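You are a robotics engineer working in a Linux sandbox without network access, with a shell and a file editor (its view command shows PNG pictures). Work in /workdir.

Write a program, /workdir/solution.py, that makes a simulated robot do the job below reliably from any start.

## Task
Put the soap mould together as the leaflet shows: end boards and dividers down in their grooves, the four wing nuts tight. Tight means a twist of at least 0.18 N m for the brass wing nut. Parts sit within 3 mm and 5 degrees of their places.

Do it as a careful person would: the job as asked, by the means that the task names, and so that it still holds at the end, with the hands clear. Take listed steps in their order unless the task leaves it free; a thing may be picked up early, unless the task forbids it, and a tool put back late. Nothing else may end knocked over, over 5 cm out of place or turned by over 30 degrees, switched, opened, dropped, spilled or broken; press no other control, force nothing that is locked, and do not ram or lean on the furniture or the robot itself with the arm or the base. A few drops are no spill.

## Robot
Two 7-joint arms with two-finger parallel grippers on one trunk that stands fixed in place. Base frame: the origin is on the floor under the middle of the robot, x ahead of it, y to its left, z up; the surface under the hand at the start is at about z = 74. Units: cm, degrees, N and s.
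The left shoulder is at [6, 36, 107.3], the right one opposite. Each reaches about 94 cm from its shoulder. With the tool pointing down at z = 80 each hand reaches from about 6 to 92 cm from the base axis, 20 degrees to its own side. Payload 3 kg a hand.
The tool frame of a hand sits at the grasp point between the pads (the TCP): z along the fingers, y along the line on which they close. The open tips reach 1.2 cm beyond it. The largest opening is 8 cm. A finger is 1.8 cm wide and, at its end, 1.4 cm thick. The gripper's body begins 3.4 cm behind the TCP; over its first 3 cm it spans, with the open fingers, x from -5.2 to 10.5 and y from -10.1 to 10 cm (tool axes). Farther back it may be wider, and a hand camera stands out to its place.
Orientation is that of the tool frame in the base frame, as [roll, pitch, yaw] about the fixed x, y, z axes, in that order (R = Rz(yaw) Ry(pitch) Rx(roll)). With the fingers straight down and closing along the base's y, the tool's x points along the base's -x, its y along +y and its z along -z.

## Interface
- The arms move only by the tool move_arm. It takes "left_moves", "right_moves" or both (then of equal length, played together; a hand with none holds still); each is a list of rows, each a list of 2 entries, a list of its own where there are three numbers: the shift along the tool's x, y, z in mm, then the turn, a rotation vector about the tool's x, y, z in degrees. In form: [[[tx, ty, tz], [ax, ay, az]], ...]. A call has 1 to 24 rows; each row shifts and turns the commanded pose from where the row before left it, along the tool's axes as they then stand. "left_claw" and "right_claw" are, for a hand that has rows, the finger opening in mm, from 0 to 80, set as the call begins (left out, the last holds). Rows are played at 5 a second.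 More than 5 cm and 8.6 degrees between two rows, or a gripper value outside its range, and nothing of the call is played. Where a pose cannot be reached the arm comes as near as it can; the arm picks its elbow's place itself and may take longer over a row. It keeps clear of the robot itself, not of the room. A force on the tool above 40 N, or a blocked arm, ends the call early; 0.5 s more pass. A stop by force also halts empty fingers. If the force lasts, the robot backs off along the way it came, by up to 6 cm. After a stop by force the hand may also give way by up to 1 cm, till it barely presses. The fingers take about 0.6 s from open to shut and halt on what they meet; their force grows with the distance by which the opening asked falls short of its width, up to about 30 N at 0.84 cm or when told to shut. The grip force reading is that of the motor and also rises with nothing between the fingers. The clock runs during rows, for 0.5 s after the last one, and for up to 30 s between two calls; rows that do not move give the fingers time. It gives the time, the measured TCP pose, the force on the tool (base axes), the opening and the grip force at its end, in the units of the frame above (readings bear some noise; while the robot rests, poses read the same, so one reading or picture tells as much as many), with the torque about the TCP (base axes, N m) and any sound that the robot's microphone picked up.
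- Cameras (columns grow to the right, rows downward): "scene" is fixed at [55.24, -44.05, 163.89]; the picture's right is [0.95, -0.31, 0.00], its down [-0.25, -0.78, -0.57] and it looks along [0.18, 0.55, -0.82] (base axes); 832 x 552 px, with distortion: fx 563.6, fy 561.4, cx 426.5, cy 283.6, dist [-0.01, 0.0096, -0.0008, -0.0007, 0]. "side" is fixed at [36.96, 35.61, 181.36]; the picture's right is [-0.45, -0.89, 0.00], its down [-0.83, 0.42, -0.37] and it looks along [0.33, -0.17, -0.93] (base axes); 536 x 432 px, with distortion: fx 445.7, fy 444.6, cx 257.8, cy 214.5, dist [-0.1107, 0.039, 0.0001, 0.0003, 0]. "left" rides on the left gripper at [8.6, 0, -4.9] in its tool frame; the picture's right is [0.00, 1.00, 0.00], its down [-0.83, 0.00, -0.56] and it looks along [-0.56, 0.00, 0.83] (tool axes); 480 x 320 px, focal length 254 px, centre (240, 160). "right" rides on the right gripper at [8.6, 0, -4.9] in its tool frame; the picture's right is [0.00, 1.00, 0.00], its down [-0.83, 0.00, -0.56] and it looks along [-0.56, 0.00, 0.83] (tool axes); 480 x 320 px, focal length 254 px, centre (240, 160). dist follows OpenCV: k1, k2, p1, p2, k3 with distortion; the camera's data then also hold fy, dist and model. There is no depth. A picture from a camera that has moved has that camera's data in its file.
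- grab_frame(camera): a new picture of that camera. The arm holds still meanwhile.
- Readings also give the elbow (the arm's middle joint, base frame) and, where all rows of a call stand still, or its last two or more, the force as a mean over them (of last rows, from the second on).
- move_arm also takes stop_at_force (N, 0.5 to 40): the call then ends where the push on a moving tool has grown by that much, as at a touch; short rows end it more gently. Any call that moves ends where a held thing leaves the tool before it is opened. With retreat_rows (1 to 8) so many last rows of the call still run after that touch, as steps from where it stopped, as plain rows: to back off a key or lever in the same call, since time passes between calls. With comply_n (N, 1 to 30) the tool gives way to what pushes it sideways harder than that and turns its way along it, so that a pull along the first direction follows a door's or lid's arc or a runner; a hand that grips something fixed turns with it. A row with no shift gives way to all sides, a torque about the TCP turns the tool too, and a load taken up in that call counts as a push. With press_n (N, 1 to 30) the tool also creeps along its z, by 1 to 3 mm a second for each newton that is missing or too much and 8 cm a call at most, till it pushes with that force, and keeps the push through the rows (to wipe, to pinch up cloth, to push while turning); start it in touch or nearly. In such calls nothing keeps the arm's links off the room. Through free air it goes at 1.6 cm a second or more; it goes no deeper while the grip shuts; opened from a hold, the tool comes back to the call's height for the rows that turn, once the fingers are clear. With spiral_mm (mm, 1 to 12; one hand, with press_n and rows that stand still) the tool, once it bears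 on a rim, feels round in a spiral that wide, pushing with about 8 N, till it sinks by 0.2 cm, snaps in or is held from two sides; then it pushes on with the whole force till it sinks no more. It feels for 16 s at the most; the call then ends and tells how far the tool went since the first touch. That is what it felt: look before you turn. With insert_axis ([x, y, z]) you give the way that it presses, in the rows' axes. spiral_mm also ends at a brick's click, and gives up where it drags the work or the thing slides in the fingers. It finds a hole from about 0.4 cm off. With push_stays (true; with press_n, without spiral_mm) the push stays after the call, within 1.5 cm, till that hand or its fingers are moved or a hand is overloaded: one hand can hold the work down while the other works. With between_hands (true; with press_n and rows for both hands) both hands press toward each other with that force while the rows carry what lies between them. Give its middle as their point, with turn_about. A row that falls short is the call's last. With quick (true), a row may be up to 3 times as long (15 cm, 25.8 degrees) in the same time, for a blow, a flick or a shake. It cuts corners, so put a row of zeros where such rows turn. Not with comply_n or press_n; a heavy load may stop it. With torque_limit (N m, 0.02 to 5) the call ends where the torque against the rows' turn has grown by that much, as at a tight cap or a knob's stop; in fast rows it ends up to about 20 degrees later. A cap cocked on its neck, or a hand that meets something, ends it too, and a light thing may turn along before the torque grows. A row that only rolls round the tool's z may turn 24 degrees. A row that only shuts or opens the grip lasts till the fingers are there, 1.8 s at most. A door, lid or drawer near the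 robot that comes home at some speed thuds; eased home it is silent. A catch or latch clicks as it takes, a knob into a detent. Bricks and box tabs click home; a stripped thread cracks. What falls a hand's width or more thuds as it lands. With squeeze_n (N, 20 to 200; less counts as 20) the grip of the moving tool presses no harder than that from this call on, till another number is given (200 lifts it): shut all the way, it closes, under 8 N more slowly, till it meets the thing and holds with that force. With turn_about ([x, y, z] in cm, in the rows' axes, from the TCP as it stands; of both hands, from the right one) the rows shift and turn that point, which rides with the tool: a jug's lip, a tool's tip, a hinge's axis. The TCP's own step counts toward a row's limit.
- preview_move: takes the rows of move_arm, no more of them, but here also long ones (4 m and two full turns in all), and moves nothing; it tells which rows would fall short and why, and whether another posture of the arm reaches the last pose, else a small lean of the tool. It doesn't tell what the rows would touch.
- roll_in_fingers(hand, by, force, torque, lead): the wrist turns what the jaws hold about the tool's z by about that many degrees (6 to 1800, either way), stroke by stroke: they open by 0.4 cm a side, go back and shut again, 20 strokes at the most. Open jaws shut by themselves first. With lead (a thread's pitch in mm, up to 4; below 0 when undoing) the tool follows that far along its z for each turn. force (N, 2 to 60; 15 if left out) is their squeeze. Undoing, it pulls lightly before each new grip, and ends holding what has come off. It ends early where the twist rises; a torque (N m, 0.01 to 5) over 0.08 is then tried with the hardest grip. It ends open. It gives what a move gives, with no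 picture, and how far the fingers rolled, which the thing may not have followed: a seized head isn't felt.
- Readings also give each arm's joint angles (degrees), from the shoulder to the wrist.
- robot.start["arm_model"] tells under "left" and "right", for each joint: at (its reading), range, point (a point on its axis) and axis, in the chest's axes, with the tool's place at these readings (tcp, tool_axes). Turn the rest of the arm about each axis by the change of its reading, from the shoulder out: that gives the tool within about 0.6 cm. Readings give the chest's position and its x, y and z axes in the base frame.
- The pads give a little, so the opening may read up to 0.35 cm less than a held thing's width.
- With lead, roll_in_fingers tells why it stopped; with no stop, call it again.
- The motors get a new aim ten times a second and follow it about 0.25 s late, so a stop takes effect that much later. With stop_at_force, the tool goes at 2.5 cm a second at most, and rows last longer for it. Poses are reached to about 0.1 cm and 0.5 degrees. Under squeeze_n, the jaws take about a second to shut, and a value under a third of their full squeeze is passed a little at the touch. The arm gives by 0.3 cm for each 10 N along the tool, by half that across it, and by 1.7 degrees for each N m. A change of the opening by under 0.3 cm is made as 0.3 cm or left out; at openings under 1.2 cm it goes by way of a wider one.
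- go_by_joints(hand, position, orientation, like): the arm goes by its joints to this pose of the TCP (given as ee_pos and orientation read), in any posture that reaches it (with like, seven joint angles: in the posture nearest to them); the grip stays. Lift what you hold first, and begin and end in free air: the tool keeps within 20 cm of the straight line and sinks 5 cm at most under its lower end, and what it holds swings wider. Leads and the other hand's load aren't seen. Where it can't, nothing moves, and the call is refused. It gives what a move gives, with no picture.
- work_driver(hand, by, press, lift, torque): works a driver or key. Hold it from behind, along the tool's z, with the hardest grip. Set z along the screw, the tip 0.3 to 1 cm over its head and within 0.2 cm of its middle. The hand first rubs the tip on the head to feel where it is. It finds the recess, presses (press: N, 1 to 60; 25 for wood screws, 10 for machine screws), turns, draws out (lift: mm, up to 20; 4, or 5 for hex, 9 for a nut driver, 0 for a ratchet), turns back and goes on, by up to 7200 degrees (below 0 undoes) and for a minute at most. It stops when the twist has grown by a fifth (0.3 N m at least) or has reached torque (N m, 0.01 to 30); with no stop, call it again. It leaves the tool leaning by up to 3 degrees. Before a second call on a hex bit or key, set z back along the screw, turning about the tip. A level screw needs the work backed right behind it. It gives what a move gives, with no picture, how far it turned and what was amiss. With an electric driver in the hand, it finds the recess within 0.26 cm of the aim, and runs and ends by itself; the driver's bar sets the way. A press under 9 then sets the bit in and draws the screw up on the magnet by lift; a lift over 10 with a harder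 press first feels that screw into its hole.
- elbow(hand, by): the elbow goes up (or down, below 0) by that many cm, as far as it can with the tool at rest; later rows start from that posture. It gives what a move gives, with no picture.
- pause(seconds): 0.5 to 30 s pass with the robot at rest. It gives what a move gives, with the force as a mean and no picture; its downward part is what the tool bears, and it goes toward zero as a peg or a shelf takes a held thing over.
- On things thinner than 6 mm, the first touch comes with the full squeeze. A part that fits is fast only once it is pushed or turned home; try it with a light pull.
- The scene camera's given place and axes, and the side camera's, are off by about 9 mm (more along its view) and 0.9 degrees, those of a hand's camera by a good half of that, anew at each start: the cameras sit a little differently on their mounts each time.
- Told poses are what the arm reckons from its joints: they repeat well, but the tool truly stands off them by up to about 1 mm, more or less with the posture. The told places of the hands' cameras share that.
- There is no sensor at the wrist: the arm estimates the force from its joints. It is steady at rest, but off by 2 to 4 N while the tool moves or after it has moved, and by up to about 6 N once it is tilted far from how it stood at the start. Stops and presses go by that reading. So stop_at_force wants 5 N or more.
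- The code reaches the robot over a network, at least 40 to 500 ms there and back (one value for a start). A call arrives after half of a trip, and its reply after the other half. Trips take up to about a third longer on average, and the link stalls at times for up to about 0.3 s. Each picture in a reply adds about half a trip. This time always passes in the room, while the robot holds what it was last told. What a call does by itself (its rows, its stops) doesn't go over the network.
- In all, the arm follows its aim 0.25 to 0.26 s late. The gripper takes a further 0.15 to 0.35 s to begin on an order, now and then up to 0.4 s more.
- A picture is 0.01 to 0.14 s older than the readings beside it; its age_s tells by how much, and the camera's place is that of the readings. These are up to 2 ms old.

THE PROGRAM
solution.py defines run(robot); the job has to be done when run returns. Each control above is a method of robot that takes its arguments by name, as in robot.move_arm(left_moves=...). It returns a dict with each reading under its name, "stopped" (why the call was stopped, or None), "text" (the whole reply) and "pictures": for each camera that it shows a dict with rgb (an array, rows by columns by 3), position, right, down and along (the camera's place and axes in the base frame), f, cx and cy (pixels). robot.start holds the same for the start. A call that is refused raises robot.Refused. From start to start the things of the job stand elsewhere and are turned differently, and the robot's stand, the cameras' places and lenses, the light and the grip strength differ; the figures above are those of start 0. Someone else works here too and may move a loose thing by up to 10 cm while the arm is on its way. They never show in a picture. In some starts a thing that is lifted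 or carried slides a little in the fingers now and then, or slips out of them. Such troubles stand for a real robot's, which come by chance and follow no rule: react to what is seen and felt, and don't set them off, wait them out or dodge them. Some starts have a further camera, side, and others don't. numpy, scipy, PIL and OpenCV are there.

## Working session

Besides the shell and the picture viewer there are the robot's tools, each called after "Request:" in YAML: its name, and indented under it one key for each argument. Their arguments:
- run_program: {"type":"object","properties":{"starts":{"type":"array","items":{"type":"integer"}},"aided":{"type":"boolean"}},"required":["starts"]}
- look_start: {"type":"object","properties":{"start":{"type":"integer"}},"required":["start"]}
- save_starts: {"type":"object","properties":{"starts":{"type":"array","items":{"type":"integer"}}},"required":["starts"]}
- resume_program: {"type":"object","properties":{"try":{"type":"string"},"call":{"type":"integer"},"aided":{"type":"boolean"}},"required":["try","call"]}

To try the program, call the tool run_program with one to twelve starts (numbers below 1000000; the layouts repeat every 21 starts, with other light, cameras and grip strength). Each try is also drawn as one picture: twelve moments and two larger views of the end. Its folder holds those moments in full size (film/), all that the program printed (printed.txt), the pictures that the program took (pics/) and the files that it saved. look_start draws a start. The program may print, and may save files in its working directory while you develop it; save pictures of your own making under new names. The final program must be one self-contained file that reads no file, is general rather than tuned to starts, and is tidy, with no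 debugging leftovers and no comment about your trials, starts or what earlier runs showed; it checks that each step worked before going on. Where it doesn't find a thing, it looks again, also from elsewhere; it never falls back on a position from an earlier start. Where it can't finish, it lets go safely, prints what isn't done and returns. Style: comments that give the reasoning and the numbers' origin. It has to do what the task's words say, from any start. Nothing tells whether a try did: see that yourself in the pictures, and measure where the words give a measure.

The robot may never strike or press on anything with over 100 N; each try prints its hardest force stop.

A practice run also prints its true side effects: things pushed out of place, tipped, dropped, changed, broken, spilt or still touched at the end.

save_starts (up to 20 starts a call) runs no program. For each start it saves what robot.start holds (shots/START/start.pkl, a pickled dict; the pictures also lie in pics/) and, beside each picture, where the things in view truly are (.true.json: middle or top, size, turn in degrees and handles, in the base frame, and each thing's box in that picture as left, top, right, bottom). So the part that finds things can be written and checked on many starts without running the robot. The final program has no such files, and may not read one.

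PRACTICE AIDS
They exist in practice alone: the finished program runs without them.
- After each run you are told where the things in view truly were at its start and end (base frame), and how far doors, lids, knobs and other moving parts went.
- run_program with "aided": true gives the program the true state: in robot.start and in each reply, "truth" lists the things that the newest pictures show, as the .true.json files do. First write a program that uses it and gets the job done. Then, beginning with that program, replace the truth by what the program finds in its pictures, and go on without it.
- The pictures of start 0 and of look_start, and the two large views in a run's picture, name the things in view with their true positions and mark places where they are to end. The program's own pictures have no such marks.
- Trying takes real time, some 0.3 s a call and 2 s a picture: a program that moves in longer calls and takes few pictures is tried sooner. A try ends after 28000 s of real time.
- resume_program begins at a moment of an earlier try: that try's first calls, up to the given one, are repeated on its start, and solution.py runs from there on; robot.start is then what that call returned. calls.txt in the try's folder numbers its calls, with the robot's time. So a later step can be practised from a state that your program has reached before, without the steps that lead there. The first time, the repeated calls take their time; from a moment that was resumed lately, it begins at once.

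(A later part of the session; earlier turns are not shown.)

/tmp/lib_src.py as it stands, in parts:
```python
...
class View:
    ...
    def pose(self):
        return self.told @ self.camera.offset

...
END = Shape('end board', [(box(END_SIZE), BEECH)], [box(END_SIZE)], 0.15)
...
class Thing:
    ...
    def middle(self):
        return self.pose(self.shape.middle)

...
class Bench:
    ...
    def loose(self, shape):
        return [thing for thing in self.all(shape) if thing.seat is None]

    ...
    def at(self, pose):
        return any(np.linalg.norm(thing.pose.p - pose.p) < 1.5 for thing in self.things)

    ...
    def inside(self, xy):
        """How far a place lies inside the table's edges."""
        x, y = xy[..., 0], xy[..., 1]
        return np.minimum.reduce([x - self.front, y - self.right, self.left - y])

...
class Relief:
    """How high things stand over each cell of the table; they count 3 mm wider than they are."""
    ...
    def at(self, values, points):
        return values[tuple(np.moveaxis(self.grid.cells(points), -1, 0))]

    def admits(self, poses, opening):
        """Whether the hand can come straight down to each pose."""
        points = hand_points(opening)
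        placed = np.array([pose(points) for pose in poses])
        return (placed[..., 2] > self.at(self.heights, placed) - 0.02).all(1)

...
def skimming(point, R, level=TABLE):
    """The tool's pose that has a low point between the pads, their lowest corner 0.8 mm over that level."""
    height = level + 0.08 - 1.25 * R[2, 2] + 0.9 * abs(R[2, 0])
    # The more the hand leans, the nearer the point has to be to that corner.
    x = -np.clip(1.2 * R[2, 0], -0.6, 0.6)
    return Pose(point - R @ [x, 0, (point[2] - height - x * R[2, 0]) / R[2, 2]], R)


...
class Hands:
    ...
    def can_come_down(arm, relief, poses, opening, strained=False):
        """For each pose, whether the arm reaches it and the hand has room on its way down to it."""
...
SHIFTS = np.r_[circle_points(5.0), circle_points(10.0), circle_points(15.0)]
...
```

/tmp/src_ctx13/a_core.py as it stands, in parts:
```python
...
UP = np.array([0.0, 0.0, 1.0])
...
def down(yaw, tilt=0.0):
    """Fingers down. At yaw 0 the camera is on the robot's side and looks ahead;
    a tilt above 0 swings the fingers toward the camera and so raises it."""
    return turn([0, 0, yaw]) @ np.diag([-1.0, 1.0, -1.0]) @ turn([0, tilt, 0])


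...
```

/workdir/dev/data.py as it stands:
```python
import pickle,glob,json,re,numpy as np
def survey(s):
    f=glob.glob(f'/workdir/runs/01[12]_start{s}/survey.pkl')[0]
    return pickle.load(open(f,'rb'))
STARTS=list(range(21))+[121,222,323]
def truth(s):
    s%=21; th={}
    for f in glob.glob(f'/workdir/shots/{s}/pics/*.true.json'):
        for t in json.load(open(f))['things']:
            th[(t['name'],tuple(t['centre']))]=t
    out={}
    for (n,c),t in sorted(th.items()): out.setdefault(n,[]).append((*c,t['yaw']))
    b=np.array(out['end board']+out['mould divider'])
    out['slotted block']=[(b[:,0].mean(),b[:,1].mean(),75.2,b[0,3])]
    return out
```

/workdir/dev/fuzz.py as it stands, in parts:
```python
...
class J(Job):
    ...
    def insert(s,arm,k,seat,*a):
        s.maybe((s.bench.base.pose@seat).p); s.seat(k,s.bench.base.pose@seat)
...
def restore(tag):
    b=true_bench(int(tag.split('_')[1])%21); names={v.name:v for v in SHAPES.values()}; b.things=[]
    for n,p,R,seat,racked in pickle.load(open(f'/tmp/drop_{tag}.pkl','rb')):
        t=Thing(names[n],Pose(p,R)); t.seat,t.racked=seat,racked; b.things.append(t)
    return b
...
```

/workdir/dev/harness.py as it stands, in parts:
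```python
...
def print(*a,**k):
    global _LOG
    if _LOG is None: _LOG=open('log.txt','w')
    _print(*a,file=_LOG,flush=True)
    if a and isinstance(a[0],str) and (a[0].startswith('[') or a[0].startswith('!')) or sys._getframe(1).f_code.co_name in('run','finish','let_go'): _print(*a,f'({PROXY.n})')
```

Request:
run_program:
  starts: [1085,1086,1087,1088,1089,1090,1091,1092,1093,1094,1095,1096]

```text
start 1085: the program ran to its end; ended at 1538 s after 664 calls; force stops 0; side effects: none; picture: runs/081_start1085/film.png
truly, at the start (base frame, cm): mould base middle [76.7, 3.2, 77.8], turned -179.0 degrees; mould side middle [91.3, 43.3, 76.6], turned 21.0 degrees; mould side middle [64.3, 42.7, 76.6], turned 92.0 degrees; end board middle [77.7, -15.5, 77.4], turned -73.0 degrees; mould divider middle [78.9, -19.3, 78.3], turned -73.0 degrees; mould divider middle [80.1, -23.1, 78.3], turned -73.0 degrees; mould divider middle [81.3, -26.9, 78.3], turned -73.0 degrees; mould divider middle [82.5, -30.7, 78.3], turned -73.0 degrees; end board middle [83.7, -34.6, 77.4], turned -73.0 degrees; brass wing nut middle [79.6, 19.9, 74.6], turned 179.0 degrees; brass wing nut middle [66.0, 25.3, 74.6], turned 174.0 degrees; brass wing nut middle [89.9, 31.6, 74.6], turned 3.0 degrees; brass wing nut middle [84.6, 27.2, 74.6], turned 91.0 degrees
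truly, at the end (base frame, cm): mould base middle [61.6, 5.1, 77.8], turned -91.0 degrees; mould side middle [66.2, 5.1, 78.4], turned 89.0 degrees; mould side middle [56.8, 5.2, 78.4], turned -91.0 degrees; end board middle [61.7, 15.4, 78.4], turned -91.0 degrees; mould divider middle [61.6, 11.1, 79.3], turned -91.0 degrees; mould divider middle [61.5, 7.1, 79.3], turned -91.0 degrees; mould divider middle [61.5, 3.1, 79.3], turned -91.0 degrees; mould divider middle [61.5, -0.9, 79.3], turned -90.0 degrees; end board middle [61.4, -5.1, 78.4], turned -90.0 degrees; brass wing nut middle [66.1, -7.8, 82.0], turned -119.0 degrees; brass wing nut middle [56.7, -7.6, 82.0], turned 63.0 degrees; brass wing nut middle [57.1, 18.0, 82.0], turned -93.0 degrees; brass wing nut middle [66.5, 17.8, 82.0], turned -91.0 degrees; slotted block middle [80.7, -25.0, 75.2], turned -73.0 degrees
The mould is together. (664)

start 1086: the program ran to its end; ended at 1263 s after 706 calls; force stops 0; side effects: none; picture: runs/081_start1086/film.png
truly, at the start (base frame, cm): mould base middle [73.8, 2.2, 77.8], turned -31.0 degrees; mould side middle [74.0, 39.5, 76.6], turned 0.0 degrees; mould side middle [64.5, 53.7, 76.6], turned -135.0 degrees; end board middle [69.4, -20.9, 77.4], turned -74.0 degrees; mould divider middle [70.5, -24.8, 78.3], turned -74.0 degrees; mould divider middle [71.7, -28.6, 78.3], turned -74.0 degrees; mould divider middle [72.8, -32.4, 78.3], turned -74.0 degrees; mould divider middle [73.9, -36.3, 78.3], turned -74.0 degrees; end board middle [75.1, -40.1, 77.4], turned -74.0 degrees; brass wing nut middle [89.5, 28.8, 74.6], turned -134.0 degrees; brass wing nut middle [71.3, 28.4, 74.6], turned 39.0 degrees; brass wing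 nut middle [64.5, 35.7, 74.6], turned 163.0 degrees; brass wing nut middle [76.9, 22.1, 74.6], turned -149.0 degrees; slotted block middle [72.2, -30.5, 75.2], turned -74.0 degrees
truly, at the end (base frame, cm): mould base middle [61.7, 2.9, 77.8], turned -91.0 degrees; mould side middle [57.0, 3.0, 78.4], turned -91.0 degrees; mould side middle [66.4, 2.8, 78.4], turned 89.0 degrees; end board middle [61.9, 13.2, 78.4], turned -92.0 degrees; mould divider middle [61.9, 8.8, 79.3], turned -91.0 degrees; mould divider middle [61.8, 4.9, 79.3], turned -91.0 degrees; mould divider middle [61.6, 0.9, 79.3], turned -92.0 degrees; mould divider middle [61.5, -3.1, 79.3], turned -92.0 degrees; end board middle [61.5, -7.4, 78.4], turned -92.0 degrees; brass wing nut middle [66.2, -10.0, 82.0], turned 56.0 degrees; brass wing nut middle [66.6, 15.6, 82.0], turned 81.0 degrees; brass wing nut middle [57.2, 15.8, 82.0], turned -108.0 degrees; brass wing nut middle [56.8, -9.8, 82.0], turned -122.0 degrees; slotted block middle [71.9, -30.0, 75.2], turned -75.0 degrees
Looking again: the right arm did not get to [61.6  4.5 89.5]: stopped in row 5 (right hand): the held thing left the tool; the commanded pose is now the measured one. (190)
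The mould is together. (706)

start 1087: the program ran to its end; ended at 1761 s after 875 calls; force stops 0; side effects: none; picture: runs/081_start1087/film.png
truly, at the start (base frame, cm): mould base middle [76.2, 2.7, 77.8], turned 10.0 degrees; mould side middle [84.6, 34.7, 76.6], turned -13.0 degrees; mould side middle [74.0, 42.5, 76.6], turned 0.0 degrees; end board middle [61.1, -13.9, 77.4], turned -66.0 degrees; mould divider middle [62.7, -17.6, 78.3], turned -66.0 degrees; mould divider middle [64.4, -21.2, 78.3], turned -66.0 degrees; mould divider middle [66.0, -24.8, 78.3], turned -66.0 degrees; mould divider middle [67.7, -28.5, 78.3], turned -66.0 degrees; end board middle [69.3, -32.1, 77.4], turned -66.0 degrees; brass wing nut middle [82.2, 47.9, 74.6], turned -75.0 degrees; brass wing nut middle [84.6, 16.3, 74.6], turned 62.0 degrees; brass wing nut middle [61.7, 16.5, 74.6], turned 55.0 degrees; brass wing nut middle [79.4, 24.3, 74.6], turned 99.0 degrees; slotted block middle [65.2, -23.0, 75.2], turned -66.0 degrees
truly, at the end (base frame, cm): mould base middle [65.2, 9.3, 77.8], turned -88.0 degrees; mould side middle [69.9, 9.5, 78.4], turned 92.0 degrees; mould side middle [60.5, 9.2, 78.4], turned -88.0 degrees; end board middle [65.7, -0.9, 78.4], turned 92.0 degrees; mould divider middle [65.5, 3.4, 79.3], turned 92.0 degrees; mould divider middle [65.3, 7.4, 79.3], turned 92.0 degrees; mould divider middle [65.2, 11.4, 79.3], turned 92.0 degrees; mould divider middle [65.1, 15.4, 79.3], turned 92.0 degrees; end board middle [64.9, 19.6, 78.4], turned 92.0 degrees; brass wing nut middle [70.4, -3.3, 82.0], turned -130.0 degrees; brass wing nut middle [69.5, 22.2, 82.0], turned 72.0 degrees; brass wing nut middle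 [61.0, -3.7, 82.0], turned -112.0 degrees; brass wing nut middle [60.1, 21.9, 82.0], turned -116.0 degrees; slotted block middle [65.2, -23.0, 75.2], turned -66.0 degrees
Looking again: the wing nut is not where it was. (691)
The mould is together. (875)

start 1088: the program ran to its end; ended at 1571 s after 754 calls; force stops 0; side effects: none; picture: runs/081_start1088/film.png
truly, at the start (base frame, cm): mould base middle [75.0, -4.5, 77.8], turned -90.0 degrees; mould side middle [82.6, 24.4, 76.6], turned 175.0 degrees; mould side middle [72.6, 35.3, 76.6], turned -20.0 degrees; end board middle [72.4, -29.0, 77.4], turned -117.0 degrees; mould divider middle [70.5, -32.6, 78.3], turned -117.0 degrees; mould divider middle [68.7, -36.2, 78.3], turned -117.0 degrees; mould divider middle [66.9, -39.7, 78.3], turned -117.0 degrees; mould divider middle [65.1, -43.3, 78.3], turned -117.0 degrees; end board middle [63.2, -46.8, 77.4], turned -117.0 degrees; brass wing nut middle [62.7, 17.9, 74.6], turned -69.0 degrees; brass wing nut middle [87.2, -5.7, 74.6], turned 89.0 degrees; brass wing nut middle [85.5, 3.8, 74.6], turned -84.0 degrees; brass wing nut middle [59.3, -1.1, 74.6], turned -69.0 degrees; slotted block middle [67.8, -37.9, 75.2], turned -117.0 degrees
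truly, at the end (base frame, cm): mould base middle [61.8, 31.6, 77.8], turned -89.0 degrees; mould side middle [57.1, 31.4, 78.4], turned -89.0 degrees; mould side middle [66.5, 31.7, 78.4], turned 91.0 degrees; end board middle [61.6, 41.8, 78.4], turned -88.0 degrees; mould divider middle [61.6, 37.5, 79.3], turned -88.0 degrees; mould divider middle [61.8, 33.6, 79.3], turned -88.0 degrees; mould divider middle [61.9, 29.6, 79.3], turned -88.0 degrees; mould divider middle [61.9, 25.5, 79.3], turned -88.0 degrees; end board middle [62.0, 21.3, 78.4], turned -88.0 degrees; brass wing nut middle [66.2, 44.5, 82.0], turned 83.0 degrees; brass wing nut middle [66.8, 18.9, 82.0], turned 70.0 degrees; brass wing nut middle [57.4, 18.7, 82.0], turned -96.0 degrees; brass wing nut middle [56.8, 44.2, 82.0], turned 79.0 degrees; slotted block middle [67.8, -38.0, 75.2], turned -117.0 degrees
The mould is together. (754)

start 1089: the program ran to its end; ended at 1462 s after 730 calls; force stops 0; side effects: none; picture: runs/081_start1089/film.png
truly, at the start (base frame, cm): mould base middle [70.5, 8.5, 77.8], turned -172.0 degrees; mould side middle [71.2, 51.9, 76.6], turned -5.0 degrees; mould side middle [82.2, 67.1, 76.6], turned -134.0 degrees; end board middle [81.9, -8.3, 77.4], turned -80.0 degrees; mould divider middle [82.6, -12.2, 78.3], turned -80.0 degrees; mould divider middle [83.3, -16.2, 78.3], turned -80.0 degrees; mould divider middle [84.0, -20.1, 78.3], turned -80.0 degrees; mould divider middle [84.7, -24.0, 78.3], turned -80.0 degrees; end board middle [85.4, -28.0, 77.4], turned -80.0 degrees; brass wing nut middle [82.4, 36.6, 74.6], turned 174.0 degrees; brass wing nut middle [56.7, 41.5, 74.6], turned -81.0 degrees; brass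 wing nut middle [72.3, 21.1, 74.6], turned 66.0 degrees; brass wing nut middle [66.2, 26.7, 74.6], turned 162.0 degrees; slotted block middle [83.6, -18.1, 75.2], turned -80.0 degrees
truly, at the end (base frame, cm): mould base middle [60.9, 4.2, 77.8], turned -93.0 degrees; mould side middle [56.2, 4.4, 78.4], turned -93.0 degrees; mould side middle [65.5, 3.9, 78.4], turned 87.0 degrees; end board middle [61.4, 14.5, 78.4], turned -93.0 degrees; mould divider middle [61.2, 10.2, 79.3], turned -93.0 degrees; mould divider middle [61.0, 6.2, 79.3], turned -93.0 degrees; mould divider middle [60.7, 2.2, 79.3], turned -93.0 degrees; mould divider middle [60.6, -1.8, 79.3], turned -93.0 degrees; end board middle [60.2, -6.1, 78.4], turned -93.0 degrees; brass wing nut middle [56.9, 17.2, 82.0], turned 85.0 degrees; brass wing nut middle [55.4, -8.3, 82.0], turned -122.0 degrees; brass wing nut middle [66.3, 16.7, 82.0], turned -95.0 degrees; brass wing nut middle [64.8, -8.9, 82.0], turned -119.0 degrees
The mould is together. (730)

start 1090: the program ran to its end; ended at 1942 s after 1028 calls; force stops 0; side effects: none; picture: runs/081_start1090/film.png
truly, at the start (base frame, cm): mould base middle [63.1, 6.2, 77.8], turned -80.0 degrees; mould side middle [85.4, 62.9, 76.6], turned 11.0 degrees; mould side middle [68.1, 54.2, 76.6], turned 3.0 degrees; end board middle [80.9, -11.2, 77.4], turned -91.0 degrees; mould divider middle [80.8, -15.2, 78.3], turned -91.0 degrees; mould divider middle [80.7, -19.2, 78.3], turned -91.0 degrees; mould divider middle [80.6, -23.2, 78.3], turned -91.0 degrees; mould divider middle [80.5, -27.2, 78.3], turned -91.0 degrees; end board middle [80.4, -31.2, 77.4], turned -91.0 degrees; brass wing nut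 middle [70.9, 46.8, 74.6], turned -76.0 degrees; brass wing nut middle [89.9, 51.3, 74.6], turned -135.0 degrees; brass wing nut middle [83.6, 2.5, 74.6], turned 14.0 degrees; brass wing nut middle [80.5, 19.8, 74.6], turned -178.0 degrees; slotted block middle [80.7, -21.2, 75.2], turned -91.0 degrees
truly, at the end (base frame, cm): mould base middle [63.0, 6.4, 77.8], turned -80.0 degrees; mould side middle [67.6, 7.3, 78.4], turned 100.0 degrees; mould side middle [58.3, 5.6, 78.4], turned -80.0 degrees; end board middle [61.2, 16.5, 78.4], turned -80.0 degrees; mould divider middle [62.0, 12.3, 79.3], turned -80.0 degrees; mould divider middle [62.6, 8.4, 79.3], turned -80.0 degrees; mould divider middle [63.3, 4.5, 79.3], turned -80.0 degrees; mould divider middle [63.9, 0.5, 79.3], turned -80.0 degrees; end board middle [64.7, -3.7, 78.4], turned -80.0 degrees; brass wing nut middle [69.8, -5.4, 82.0], turned -126.0 degrees; brass wing nut middle [56.2, 18.3, 82.0], turned -93.0 degrees; brass wing nut middle [65.4, 19.9, 82.0], turned -97.0 degrees; brass wing nut middle [60.5, -7.0, 82.0], turned 65.0 degrees
Looking again: the left arm did not get to [67.7  7.1 88.4]: stopped in row 6 (left hand): the held thing left the tool; the commanded pose is now the measured one. (70)
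Looking again: the left arm did not get to [74.  33.  78.1]: stopped in row 7 (left hand): the held thing left the tool; the commanded pose is now the measured one. (420)
Looking again: the fingers missed the wing nut. (491)
Looking again: the wing nut slipped out of the fingers. (769)
Looking again: the left arm did not get to [74.  33.  78.1]: stopped in row 17 (left hand): the held thing left the tool; the commanded pose is now the measured one. (836)
The mould is together. (1028)

start 1091: the program ran to its end; ended at 1706 s after 895 calls; force stops 0; side effects: none; picture: runs/081_start1091/film.png
truly, at the start (base frame, cm): mould base middle [73.9, -5.5, 77.8], turned 6.0 degrees; mould side middle [75.5, 34.1, 76.6], turned 0.0 degrees; mould side middle [71.2, 51.2, 76.6], turned -104.0 degrees; end board middle [70.3, -24.2, 77.4], turned -92.0 degrees; mould divider middle [70.1, -28.2, 78.3], turned -92.0 degrees; mould divider middle [70.0, -32.2, 78.3], turned -92.0 degrees; mould divider middle [69.9, -36.2, 78.3], turned -92.0 degrees; mould divider middle [69.8, -40.2, 78.3], turned -92.0 degrees; end board middle [69.7, -44.2, 77.4], turned -92.0 degrees; brass wing nut middle [84.0, 16.8, 74.6], turned 160.0 degrees; brass wing nut middle [88.0, 25.4, 74.6], turned -31.0 degrees; brass wing nut middle [88.0, 8.2, 74.6], turned -41.0 degrees; brass wing nut middle [79.8, 28.3, 74.6], turned 35.0 degrees; slotted block middle [70.0, -34.2, 75.2], turned -92.0 degrees
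truly, at the end (base frame, cm): mould base middle [67.3, 4.5, 77.8], turned 64.0 degrees; mould side middle [63.1, 6.5, 78.4], turned -116.0 degrees; mould side middle [71.6, 2.4, 78.4], turned 64.0 degrees; end board middle [71.9, 13.7, 78.4], turned -116.0 degrees; mould divider middle [70.0, 9.8, 79.3], turned -116.0 degrees; mould divider middle [68.3, 6.3, 79.3], turned -116.0 degrees; mould divider middle [66.5, 2.7, 79.3], turned -116.0 degrees; mould divider middle [64.8, -1.0, 79.3], turned -115.0 degrees; end board middle [62.9, -4.9, 78.4], turned -115.0 degrees; brass wing nut middle [68.6, 18.0, 82.0], turned 77.0 degrees; brass wing nut middle [66.0, -9.1, 82.0], turned -119.0 degrees; brass wing nut middle [57.5, -5.0, 82.0], turned -111.0 degrees; brass wing nut middle [77.1, 14.0, 82.0], turned 71.0 degrees; slotted block middle [70.0, -34.2, 75.2], turned -92.0 degrees
Looking again: the left arm did not get to [66.5 30.9 78.1]: stopped in row 5 (left hand): the held thing left the tool; the commanded pose is now the measured one. (480)
Looking again: the left arm did not get to [ 64.1 -11.6  86. ]: stopped in row 10 (left hand): the held thing left the tool; the commanded pose is now the measured one. (547)
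The mould is together. (895)

start 1092: the program ran to its end; ended at 1626 s after 743 calls; force stops 0; side effects: none; picture: runs/081_start1092/film.png
truly, at the start (base frame, cm): mould base middle [69.6, 13.1, 77.8], turned -40.0 degrees; mould side middle [75.0, 48.7, 76.6], turned 3.0 degrees; mould side middle [71.6, 65.2, 76.6], turned -174.0 degrees; end board middle [68.3, -9.6, 77.4], turned -63.0 degrees; mould divider middle [70.0, -13.2, 78.3], turned -63.0 degrees; mould divider middle [71.8, -16.8, 78.3], turned -63.0 degrees; mould divider middle [73.6, -20.3, 78.3], turned -63.0 degrees; mould divider middle [75.4, -23.9, 78.3], turned -63.0 degrees; end board middle [77.2, -27.5, 77.4], turned -63.0 degrees; brass wing nut middle [83.1, 39.7, 74.6], turned -178.0 degrees; brass wing nut middle [67.0, 55.1, 74.6], turned 113.0 degrees; brass wing nut middle [76.8, 34.1, 74.6], turned -100.0 degrees; brass wing nut middle [91.5, 13.3, 74.6], turned 28.0 degrees; slotted block middle [72.7, -18.5, 75.2], turned -63.0 degrees
truly, at the end (base frame, cm): mould base middle [69.5, 39.0, 77.8], turned 2.0 degrees; mould side middle [69.6, 34.3, 78.4], turned 1.0 degrees; mould side middle [69.3, 43.6, 78.4], turned -179.0 degrees; end board middle [59.2, 38.7, 78.4], turned 1.0 degrees; mould divider middle [63.4, 38.8, 79.3], turned 1.0 degrees; mould divider middle [67.4, 38.9, 79.3], turned 2.0 degrees; mould divider middle [71.4, 39.0, 79.3], turned 1.0 degrees; mould divider middle [75.4, 39.0, 79.3], turned 1.0 degrees; end board middle [79.8, 39.2, 78.4], turned 1.0 degrees; brass wing nut middle [56.8, 33.9, 82.0], turned -7.0 degrees; brass wing nut middle [56.5, 43.3, 82.0], turned -11.0 degrees; brass wing nut middle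 [82.1, 44.0, 82.0], turned 27.0 degrees; brass wing nut middle [82.4, 34.6, 82.0], turned -80.0 degrees
Looking again: the left arm did not get to [64.3  9.1 88.3]: stopped in row 4 (left hand): the held thing left the tool; the commanded pose is now the measured one. (92)
The mould is together. (743)

start 1093: the program ran to its end; ended at 1921 s after 1076 calls; force stops 0; side effects: none; picture: runs/081_start1093/film.png
truly, at the start (base frame, cm): mould base middle [62.2, 2.6, 77.8], turned 96.0 degrees; mould side middle [73.0, 27.6, 76.6], turned -4.0 degrees; mould side middle [80.7, 41.4, 76.6], turned -3.0 degrees; end board middle [85.0, -20.4, 77.4], turned -105.0 degrees; mould divider middle [84.0, -24.2, 78.3], turned -105.0 degrees; mould divider middle [83.0, -28.1, 78.3], turned -105.0 degrees; mould divider middle [81.9, -32.0, 78.3], turned -105.0 degrees; mould divider middle [80.9, -35.8, 78.3], turned -105.0 degrees; end board middle [79.8, -39.7, 77.4], turned -105.0 degrees; brass wing nut middle [77.1, 5.7, 74.6], turned -179.0 degrees; brass wing nut middle [71.7, 48.2, 74.6], turned -135.0 degrees; brass wing nut middle [76.8, 33.9, 74.6], turned 170.0 degrees; brass wing nut middle [78.8, -4.3, 74.6], turned -51.0 degrees; slotted block middle [82.4, -30.0, 75.2], turned -105.0 degrees
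truly, at the end (base frame, cm): mould base middle [62.2, 2.8, 77.8], turned 95.0 degrees; mould side middle [57.6, 2.3, 78.4], turned -85.0 degrees; mould side middle [67.0, 3.2, 78.4], turned 95.0 degrees; end board middle [61.3, 13.1, 78.4], turned -85.0 degrees; mould divider middle [61.8, 8.7, 79.3], turned -85.0 degrees; mould divider middle [62.1, 4.8, 79.3], turned -85.0 degrees; mould divider middle [62.5, 0.8, 79.3], turned -85.0 degrees; mould divider middle [62.9, -3.2, 79.3], turned -85.0 degrees; end board middle [63.3, -7.5, 78.4], turned -85.0 degrees; brass wing nut middle [65.7, 15.9, 82.0], turned 85.0 degrees; brass wing nut middle [68.1, -9.5, 82.0], turned -125.0 degrees; brass wing nut middle [56.4, 15.1, 82.0], turned 75.0 degrees; brass wing nut middle [58.8, -10.4, 82.0], turned 70.0 degrees; slotted block middle [82.4, -30.0, 75.2], turned -105.0 degrees
Looking again: the left arm did not get to [57.5  2.1 88.4]: stopped in row 9 (left hand): the held thing left the tool; the commanded pose is now the measured one. (49)
Looking again: the right arm did not get to [63.2 -7.5 88.2]: stopped in row 7 (right hand): the held thing left the tool; the commanded pose is now the measured one. (158)
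Looking again: the left arm did not get to [66.5 30.9 78.1]: stopped in row 18 (left hand): the held thing left the tool; the commanded pose is now the measured one. (398)
Looking again: the left arm did not get to [64.2 30.3 77.6]: stopped in row 17 (left hand): the held thing left the tool; the commanded pose is now the measured one. (451)
Looking again: the wing nut is not where it was. (840)
Looking again: the fingers missed the wing nut. (890)
The mould is together. (1076)

start 1094: the program ran to its end; ended at 1518 s after 818 calls; force stops 0; side effects: none; picture: runs/081_start1094/film.png
truly, at the start (base frame, cm): mould base middle [68.7, 16.4, 77.8], turned 9.0 degrees; mould side middle [70.5, 42.9, 76.6], turned 174.0 degrees; mould side middle [79.3, 53.6, 76.6], turned -1.0 degrees; end board middle [78.2, -7.6, 77.4], turned -81.0 degrees; mould divider middle [78.8, -11.5, 78.3], turned -81.0 degrees; mould divider middle [79.4, -15.5, 78.3], turned -81.0 degrees; mould divider middle [80.0, -19.4, 78.3], turned -81.0 degrees; mould divider middle [80.7, -23.4, 78.3], turned -81.0 degrees; end board middle [81.3, -27.3, 77.4], turned -81.0 degrees; brass wing nut middle [73.2, 33.1, 74.6], turned 50.0 degrees; brass wing nut middle [77.6, 1.4, 74.6], turned -114.0 degrees; brass wing nut middle [70.9, 64.9, 74.6], turned 38.0 degrees; brass wing nut middle [79.4, 30.0, 74.6], turned -164.0 degrees; slotted block middle [79.7, -17.4, 75.2], turned -81.0 degrees
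truly, at the end (base frame, cm): mould base middle [61.7, 5.5, 77.8], turned 90.0 degrees; mould side middle [57.0, 5.6, 78.4], turned -90.0 degrees; mould side middle [66.4, 5.5, 78.4], turned 90.0 degrees; end board middle [61.7, 15.8, 78.4], turned -90.0 degrees; mould divider middle [61.7, 11.5, 79.3], turned -90.0 degrees; mould divider middle [61.8, 7.5, 79.3], turned -91.0 degrees; mould divider middle [61.7, 3.6, 79.3], turned -90.0 degrees; mould divider middle [61.7, -0.5, 79.3], turned -91.0 degrees; end board middle [61.6, -4.7, 78.4], turned -90.0 degrees; brass wing nut middle [66.4, 18.3, 82.0], turned -95.0 degrees; brass wing nut middle [56.9, -7.3, 82.0], turned -123.0 degrees; brass wing nut middle [57.0, 18.3, 82.0], turned 79.0 degrees; brass wing nut middle [66.3, -7.3, 82.0], turned 74.0 degrees
Looking again: the right arm did not get to [61.7 11.4 89.7]: stopped in row 4 (right hand): the held thing left the tool; the commanded pose is now the measured one. (240)
Looking again: the left arm did not get to [66.3 18.2 86. ]: stopped in row 20 (left hand): the held thing left the tool; the commanded pose is now the measured one. (343)
The mould is together. (818)

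start 1095: the program ran to its end; ended at 1669 s after 931 calls; force stops 1, the hardest at 40 N; side effects: none; picture: runs/081_start1095/film.png
truly, at the start (base frame, cm): mould base middle [77.4, -6.5, 77.8], turned 27.0 degrees; mould side middle [72.4, 26.5, 76.6], turned 3.0 degrees; mould side middle [74.1, 33.9, 76.6], turned -8.0 degrees; end board middle [79.4, -25.3, 77.4], turned -121.0 degrees; mould divider middle [77.4, -28.7, 78.3], turned -121.0 degrees; mould divider middle [75.3, -32.2, 78.3], turned -121.0 degrees; mould divider middle [73.3, -35.6, 78.3], turned -121.0 degrees; mould divider middle [71.2, -39.0, 78.3], turned -121.0 degrees; end board middle [69.2, -42.5, 77.4], turned -121.0 degrees; brass wing nut middle [91.8, 27.0, 74.6], turned 160.0 degrees; brass wing nut middle [89.3, 14.7, 74.6], turned 136.0 degrees; brass wing nut middle [78.4, 11.8, 74.6], turned -46.0 degrees; brass wing nut middle [68.9, 10.3, 74.6], turned -98.0 degrees; slotted block middle [74.3, -33.9, 75.2], turned -121.0 degrees
truly, at the end (base frame, cm): mould base middle [66.5, 11.4, 77.8], turned -89.0 degrees; mould side middle [71.2, 11.5, 78.4], turned 91.0 degrees; mould side middle [61.8, 11.3, 78.4], turned -89.0 degrees; end board middle [66.6, 1.1, 78.4], turned 91.0 degrees; mould divider middle [66.6, 5.4, 79.3], turned 91.0 degrees; mould divider middle [66.5, 9.4, 79.3], turned 91.0 degrees; mould divider middle [66.5, 13.4, 79.3], turned 91.0 degrees; mould divider middle [66.3, 17.3, 79.3], turned 91.0 degrees; end board middle [66.3, 21.7, 78.4], turned 91.0 degrees; brass wing nut middle [62.0, -1.5, 82.0], turned 68.0 degrees; brass wing nut middle [71.4, -1.3, 82.0], turned -99.0 degrees; brass wing nut middle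 [61.6, 24.1, 82.0], turned -92.0 degrees; brass wing nut middle [71.0, 24.3, 82.0], turned 86.0 degrees; slotted block middle [74.3, -33.8, 75.2], turned -121.0 degrees
Looking again: the fingers missed the wing nut. (85)
The mould is together. (931)

start 1096: the program ran to its end; ended at 1238 s after 676 calls; force stops 0; side effects: none; picture: runs/081_start1096/film.png
truly, at the start (base frame, cm): mould base middle [75.2, 5.7, 77.8], turned 15.0 degrees; mould side middle [70.1, 41.2, 76.6], turned 2.0 degrees; mould side middle [72.4, 46.7, 76.6], turned -2.0 degrees; end board middle [78.9, -10.4, 77.4], turned -115.0 degrees; mould divider middle [77.2, -14.0, 78.3], turned -115.0 degrees; mould divider middle [75.5, -17.7, 78.3], turned -115.0 degrees; mould divider middle [73.8, -21.3, 78.3], turned -115.0 degrees; mould divider middle [72.1, -24.9, 78.3], turned -115.0 degrees; end board middle [70.5, -28.6, 77.4], turned -115.0 degrees; brass wing nut middle [86.0, 31.4, 74.6], turned 131.0 degrees; brass wing nut middle [68.5, 55.2, 74.6], turned -14.0 degrees; brass wing nut middle [64.0, 28.2, 74.6], turned -29.0 degrees; brass wing nut middle [75.2, 22.8, 74.6], turned 120.0 degrees; slotted block middle [74.7, -19.5, 75.2], turned -115.0 degrees
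truly, at the end (base frame, cm): mould base middle [61.1, 5.3, 77.8], turned 91.0 degrees; mould side middle [56.4, 5.3, 78.4], turned -89.0 degrees; mould side middle [65.8, 5.4, 78.4], turned 91.0 degrees; end board middle [60.9, 15.7, 78.4], turned -89.0 degrees; mould divider middle [61.1, 11.3, 79.3], turned -90.0 degrees; mould divider middle [61.1, 7.4, 79.3], turned -90.0 degrees; mould divider middle [61.2, 3.4, 79.3], turned -90.0 degrees; mould divider middle [61.2, -0.7, 79.3], turned -90.0 degrees; end board middle [61.2, -4.9, 78.4], turned -90.0 degrees; brass wing nut middle [65.6, 18.2, 82.0], turned -89.0 degrees; brass wing nut middle [56.6, -7.5, 82.0], turned -123.0 degrees; brass wing nut middle [66.0, -7.4, 82.0], turned -119.0 degrees; brass wing nut middle [56.2, 18.1, 82.0], turned -97.0 degrees
The mould is together. (676)
```

```bash
cd /workdir; ls runs | tail -3; ls runs/081_start1095 | grep -v "^v_\|^fit_\|^state\|^survey"; grep -n "STOP" runs/081_start1095/log.txt | grep -v "torque\|screw<" | cut -c1-260; for d in runs/081_start*; do echo -n "$d: "; grep "twist.*False" $d/log.txt | awk '{printf "%.2f ",$2}'; echo; done
```

```text
081_start1094
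081_start1095
081_start1096
calls.txt
film
film.png
log.txt
pics
printed.txt
solution.py
93:84 t129.7 l grip<close_on n7 p[78.72 11.97 76.22] e[ 0.02 -0.05  0.13] F[-0.9  0.3  3. ] Tz-0.16 o1.01 q[16,65,3,62,-3,53,-26] STOP stopped in row 1 (left hand): the force on the tool passed its limit a
94:85 t130.9 l grip<close_on n6 p[78.7  11.97 76.19] e[-0.02  0.   -0.03] F[0.  0.2 1.2] Tz-0.08 o0.94 q[16,65,3,62,-3,53,-26] STOP stopped in row 1 (left hand): the held thing left the tool; the comman
405:300 t456.5 r move<insert n13 p[69.48 -0.08 82.11] e[0.02 0.1  0.23] F[ 1.5 -1.1  1.2] Tz0.02 o0.4 q[34,50,-6,80,7,50,-6] STOP stopped in row 13 (right hand): the force on the tool changed by as mu
runs/081_start1085: 0.37 0.47 0.65 0.49 
runs/081_start1086: 0.56 0.78 0.76 0.53 
runs/081_start1087: 0.60 0.80 0.67 0.45 
runs/081_start1088: 0.51 0.56 -0.02 0.79 0.48 
runs/081_start1089: 0.40 0.46 0.58 0.56 
runs/081_start1090: 0.58 0.48 0.52 0.56 
runs/081_start1091: 0.66 0.49 0.45 0.31 
runs/081_start1092: 0.64 0.57 0.76 0.54 
runs/081_start1093: 0.52 0.57 0.74 -0.03 0.01 0.33 
runs/081_start1094: 0.65 0.61 0.42 0.55 
runs/081_start1095: 0.66 0.67 -0.05 0.38 0.56 
runs/081_start1096: 0.44 0.55 0.59 0.65 
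```

```bash
cd /workdir; cat runs/081_start1095/printed.txt | tail -20 | cut -c1-300; python3 - <<'E'
import cv2,numpy as np
ims=[cv2.imread(f'/tmp/fz_END_{k}.png') for k in (19,23,24,31,39,40)]
print([i.shape for i in ims])
ims=[i[:,i.shape[1]//2:] for i in ims]
cv2.imwrite('/tmp/m.png',np.vstack([np.hstack(ims[:3]),np.hstack(ims[3:])]))
E
```

```text
Looking again: the fingers missed the wing nut. (85)
The mould is together. (931)
[(198, 900, 3), (198, 900, 3), (198, 900, 3), (198, 900, 3), (198, 900, 3), (198, 900, 3)]
```

```bash
cd /workdir; python3 - <<'E'
import cv2,numpy as np
ims=[cv2.imread(f'/tmp/fz_END_{k}.png') for k in (19,23,24,31,39,40)]
ims=[cv2.resize(i[:,i.shape[1]//2:],None,fx=1.4,fy=1.4,interpolation=cv2.INTER_NEAREST) for i in ims]
cv2.imwrite('/tmp/m.png',np.vstack([np.hstack(ims[k:k+2]) for k in (0,2,4)]))
E
grep -n "def draw" -A16 dev/lib.py
```

```text
38:def draw(b,extra=(),scale=4):
39-    g=b.fine; im=np.full((int(66*scale),int(150*scale),3),120,np.uint8)
40-    P=lambda p:np.round((np.array([88-p[...,1],112-p[...,0]]).T)*scale).astype(np.int32)
41-    bd=cv2.resize(np.uint8((b.backdrop>74.1)|(b.inside(g.xy)<=0))[::-1,::-1],im.shape[1::-1]); im[bd>0]=60
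42-    for pts,col in extra: cv2.polylines(im,[P(np.array(pts))],True,col,1)
43-    for t in b.things:
44-        for so in t.solids(): cv2.fillConvexPoly(im,cv2.convexHull(P(so)),{'base':(90,50,40),'side':(230,180,120),'wing nut':(255,230,0),'slotted block':(70,40,30)}.get(t.shape.name,(255,255,255)))
45-    return im
46-SHAPES=dict(BASE=BASE,SIDE=SIDE,END=END,DIVIDER=DIVIDER,NUT=NUT,BLOCK=BLOCK)
47-class Un(pickle.Unpickler):
48-    def persistent_load(s,i):
49-        if i=='robot': return None
50-        if i.startswith('class:'): return globals()[i[6:]]
51-        if i.startswith('grid:'): return Grid(float(i[5:]))
52-        return SHAPES[i]
53-def load(f): return Un(open(f,'rb')).load()
54-def replay(run,n,k=0):
```

View /tmp/m.png

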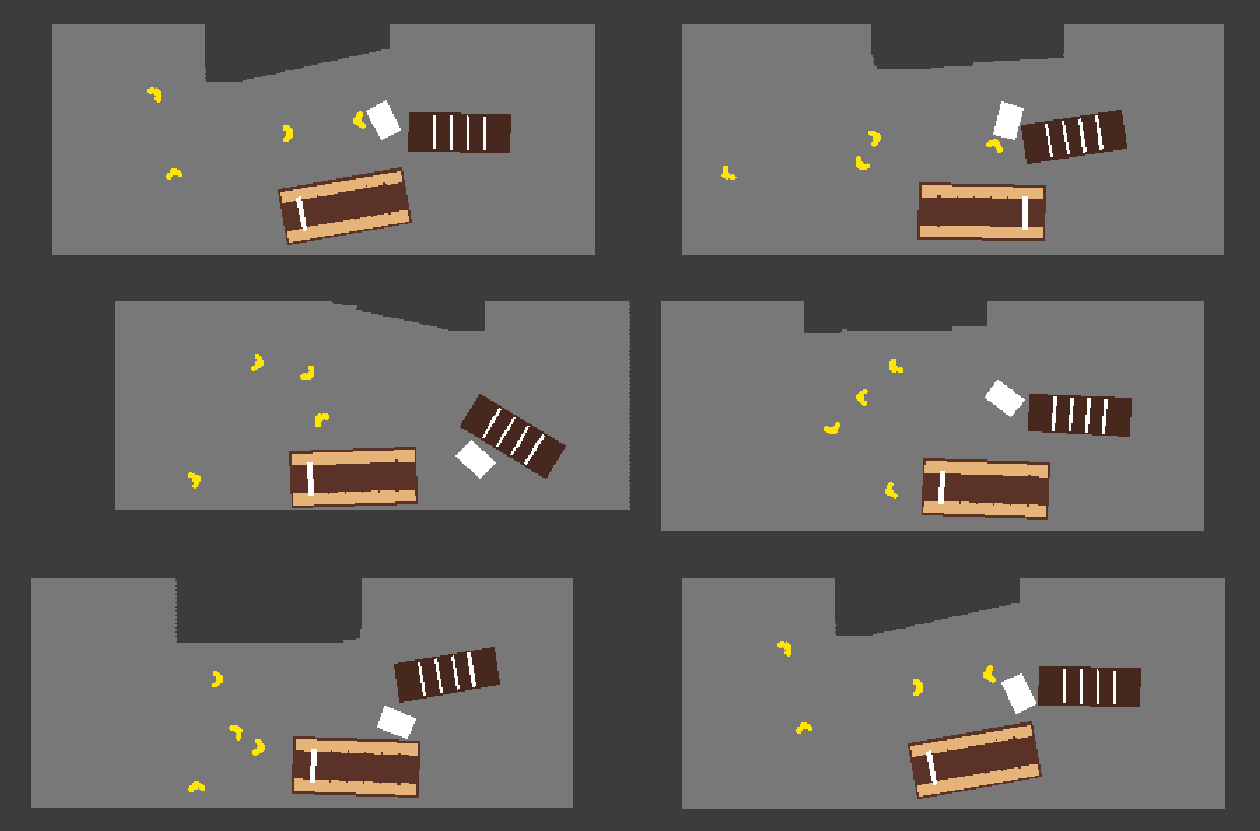

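```bash
cd /workdir; sed -n 140,218p src/a_core.py; ls start0/pics; cd dev; cat > /tmp/t2.py <<'E'
import sys; sys.path.insert(0,'/workdir/dev'); sys.argv=['x']
from fuzz import *
import builtins
for tag in ['END_19','END_23','END_24','END_31','END_39','END_40']:
    b=restore(tag); j=J(b,END,np.random.default_rng(0))
    t=[t for t in b.loose(END) if t.pose.lean>6][0]
    rel=Relief(b,[t]); top=t.middle+0.5*UP
    out=[]
    for arm in arms:
        for tilt in (0,20,30,40,50):
            poses=[skimming(top,down(yaw,tilt),top[2]-0.33) for yaw in range(0,360,15)]
            out.append(f"{arm.name[0]}{tilt}: room {rel.admits(poses,1.4).sum()} ok {j.can_come_down(arm,rel,poses,1.4).sum()} str {j.can_come_down(arm,rel,poses,1.4,True).sum()}")
    rim=t.pose(t.shape.points); n=0
    for shift in SHIFTS:
        way=np.linspace(0,1,25)[:,None]*shift; swept=rim+way[4::2,None]
        n+=rel.at(rel.room,swept).min()>0.3 and b.inside(swept[-1]).min()>0
    builtins.print(tag,t.middle.round(1),'free shifts',n,'of',len(SHIFTS),'|',' | '.join(out))
E
python3 /tmp/t2.py
```

```text
# ---------------------------------------------------------------- kinematics
class Kinematics:
    """The arm as robot.start describes it, to judge poses before going there."""

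    # Upper arm and forearm add up to 71.9 cm; near that the arm steers poorly.
    EASY_REACH, UTMOST_REACH = 70.6, 71.6
    # So far from the shoulder the fingers still point straight down, with 1 cm in hand.
    UPRIGHT_REACH = 78.3

    def __init__(self, model, chest):
        self.at = np.array(model['at'])
        self.low, self.high = np.array(model['range']).T + [[6], [-6]]
        self.points = chest(model['point'])
        self.axes = unit(np.array(model['axis']) @ chest.R.T)
        self.tool = chest @ Pose(model['tcp'], np.array(model['tool_axes']).T)
        self.shoulder = self.points[0]
        # Which way the first and last joints turn the hand about the vertical; the arms are mirror images.
        self.swing, self.spin = np.sign(self.axes[[0, 6], 2])

    def wrist_angle(self, p, yaw):
        """The last joint's angle for fingers that point down with this yaw."""
        middle = (self.low[6] + self.high[6]) / 2
        return middle + wrap(self.spin * (yaw - heading(p[..., :2] - self.shoulder[:2])) - middle)

    def radius(self, p):
        return np.linalg.norm(p[..., :2] - self.shoulder[:2], axis=-1)

    def reaches_upright(self, p, yaw):
        angle = self.wrist_angle(p, yaw)
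        return (self.radius(p) < self.UPRIGHT_REACH) & (angle > self.low[6]) & (angle < self.high[6])

    def forward(self, q):
        R, t = np.tile(np.eye(3), (len(q), 1, 1)), np.zeros((len(q), 3))
        points, axes = [], []
        for point, axis, angle in zip(self.points, self.axes, (q - self.at).T):
            points.append(R @ point + t)
            axes.append(R @ axis)
            R = R @ turn(angle[:, None] * axis)
            t = points[-1] - R @ point
        return R @ self.tool.p + t, R @ self.tool.R, np.stack(points, 1), np.stack(axes, 1)

    def solve(self, poses):
        """Elbow-up joint angles for each pose and the wrist's distance from the shoulder, infinite out of range."""
        p, R = np.array([x.p for x in poses]), np.array([x.R for x in poses])
        q = np.tile([0.0, 40.0, 0.0, 95.0, 0.0, 45.0, 0.0], (len(p), 1))
        q[:, 0] = self.swing * heading(p - self.shoulder)
        q[:, 6] = upright = self.wrist_angle(p, np.array([x.tool_yaw for x in poses]))
        for _ in range(20):
            tcp, axes_now, points, axes = self.forward(q)
            error = np.c_[p - tcp, 30 * np.radians(turn_vector(R @ axes_now.transpose(0, 2, 1)))]
            size = np.linalg.norm(error, axis=1)
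            J = np.concatenate([np.cross(axes, tcp[:, None] - points), 30 * axes], 2)
            J[:, 2] = 0
            step = error * np.minimum(1, 15 / np.maximum(size, 1e-9))[:, None]
            dq = J @ np.linalg.solve(J.transpose(0, 2, 1) @ J + 2 * np.eye(6), step[..., None])
            q = q + np.degrees(dq[..., 0])
        stretch = np.linalg.norm(points[:, 4] - self.shoulder, axis=1)
        inside = ((q > self.low) & (q < self.high)).all(1) & (upright > self.low[6]) & (upright < self.high[6])
        # The wrist stays unflipped; only when it is well bent does it come round farther smoothly.
        inside &= np.abs(q[:, 4]) < np.where(q[:, 5] > 35, 135, 100)
        return q, np.where((size < 0.1) & inside, stretch, np.inf)

    def within(self, q, stretch, strained=False):
        """Unless strained, the elbow and the wrist both keep a bend."""
        return stretch < self.UTMOST_REACH if strained else (stretch < self.EASY_REACH) & (q[:, 5] > 12)

    def reaches(self, pose):
        return self.within(*self.solve([pose]))[0]

    def forearm(self, q):
        """Points on the forearm's end, which lies beside the wrist toward the other arm and is 11 cm thick.

        It swings down with the elbow's drift, so it counts the thicker the farther out.
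        """
        _, _, points, axes = self.forward(q)
        back, inward = -self.swing * axes[:, 4], self.swing * axes[:, 5]
        local = np.array([[x, s, z] for s in (-6, -2, 2, 6, 10, 13) for along in (0, 5)
                          for x, z in circle(along, 0, 5.5 + 0.2 * max(s, 0))])
        return points[:, 4:5] + local @ np.stack([back, inward, np.cross(back, inward)], 1)
000_left.json
000_left.png
000_right.json
000_right.png
000_scene.json
000_scene.png
000_side.json
000_side.png
END_19 [83.6 -3.  74.5] free shifts 4 of 36 | l0: room 24 ok 0 str 0 | l20: room 24 ok 0 str 0 | l30: room 18 ok 0 str 1 | l40: room 11 ok 0 str 0 | l50: room 5 ok 0 str 0 | r0: room 24 ok 0 str 0 | r20: room 24 ok 2 str 3 | r30: room 18 ok 0 str 0 | r40: room 11 ok 0 str 0 | r50: room 5 ok 0 str 0
END_23 [83.4 -1.9 74.5] free shifts 6 of 36 | l0: room 12 ok 0 str 0 | l20: room 15 ok 0 str 0 | l30: room 13 ok 0 str 0 | l40: room 11 ok 0 str 0 | l50: room 5 ok 0 str 0 | r0: room 12 ok 0 str 0 | r20: room 15 ok 0 str 1 | r30: room 13 ok 0 str 0 | r40: room 11 ok 0 str 0 | r50: room 5 ok 0 str 0
END_24 [ 68.9 -25.   74.5] free shifts 12 of 36 | l0: room 3 ok 0 str 0 | l20: room 4 ok 0 str 0 | l30: room 5 ok 0 str 0 | l40: room 6 ok 0 str 2 | l50: room 6 ok 0 str 1 | r0: room 3 ok 3 str 3 | r20: room 4 ok 3 str 4 | r30: room 5 ok 3 str 4 | r40: room 6 ok 4 str 4 | r50: room 6 ok 2 str 2
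END_31 [83.4 -0.9 74.5] free shifts 20 of 36 | l0: room 24 ok 0 str 0 | l20: room 23 ok 0 str 0 | l30: room 20 ok 1 str 1 | l40: room 14 ok 0 str 0 | l50: room 14 ok 0 str 0 | r0: room 24 ok 0 str 0 | r20: room 23 ok 0 str 1 | r30: room 20 ok 0 str 0 | r40: room 14 ok 0 str 0 | r50: room 14 ok 0 str 0
END_39 [72.1 -6.1 74.5] free shifts 6 of 36 | l0: room 0 ok 0 str 0 | l20: room 3 ok 0 str 0 | l30: room 3 ok 0 str 0 | l40: room 0 ok 0 str 0 | l50: room 0 ok 0 str 0 | r0: room 0 ok 0 str 0 | r20: room 3 ok 2 str 3 | r30: room 3 ok 0 str 1 | r40: room 0 ok 0 str 0 | r50: room 0 ok 0 str 0
END_40 [79.1 -4.3 74.5] free shifts 4 of 36 | l0: room 2 ok 0 str 0 | l20: room 4 ok 0 str 0 | l30: room 5 ok 0 str 0 | l40: room 4 ok 0 str 0 | l50: room 2 ok 0 str 0 | r0: room 2 ok 0 str 0 | r20: room 4 ok 0 str 0 | r30: room 5 ok 0 str 0 | r40: room 4 ok 0 str 0 | r50: room 2 ok 0 str 0
```

```bash
cd /workdir; python3 - <<'E'
import cv2
im=cv2.imread('start0/pics/000_scene.png'); print(im.shape)
cv2.imwrite('/tmp/m.png',im)
E
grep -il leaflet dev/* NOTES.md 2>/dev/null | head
```

```text
(552, 832, 3)
NOTES.md
```

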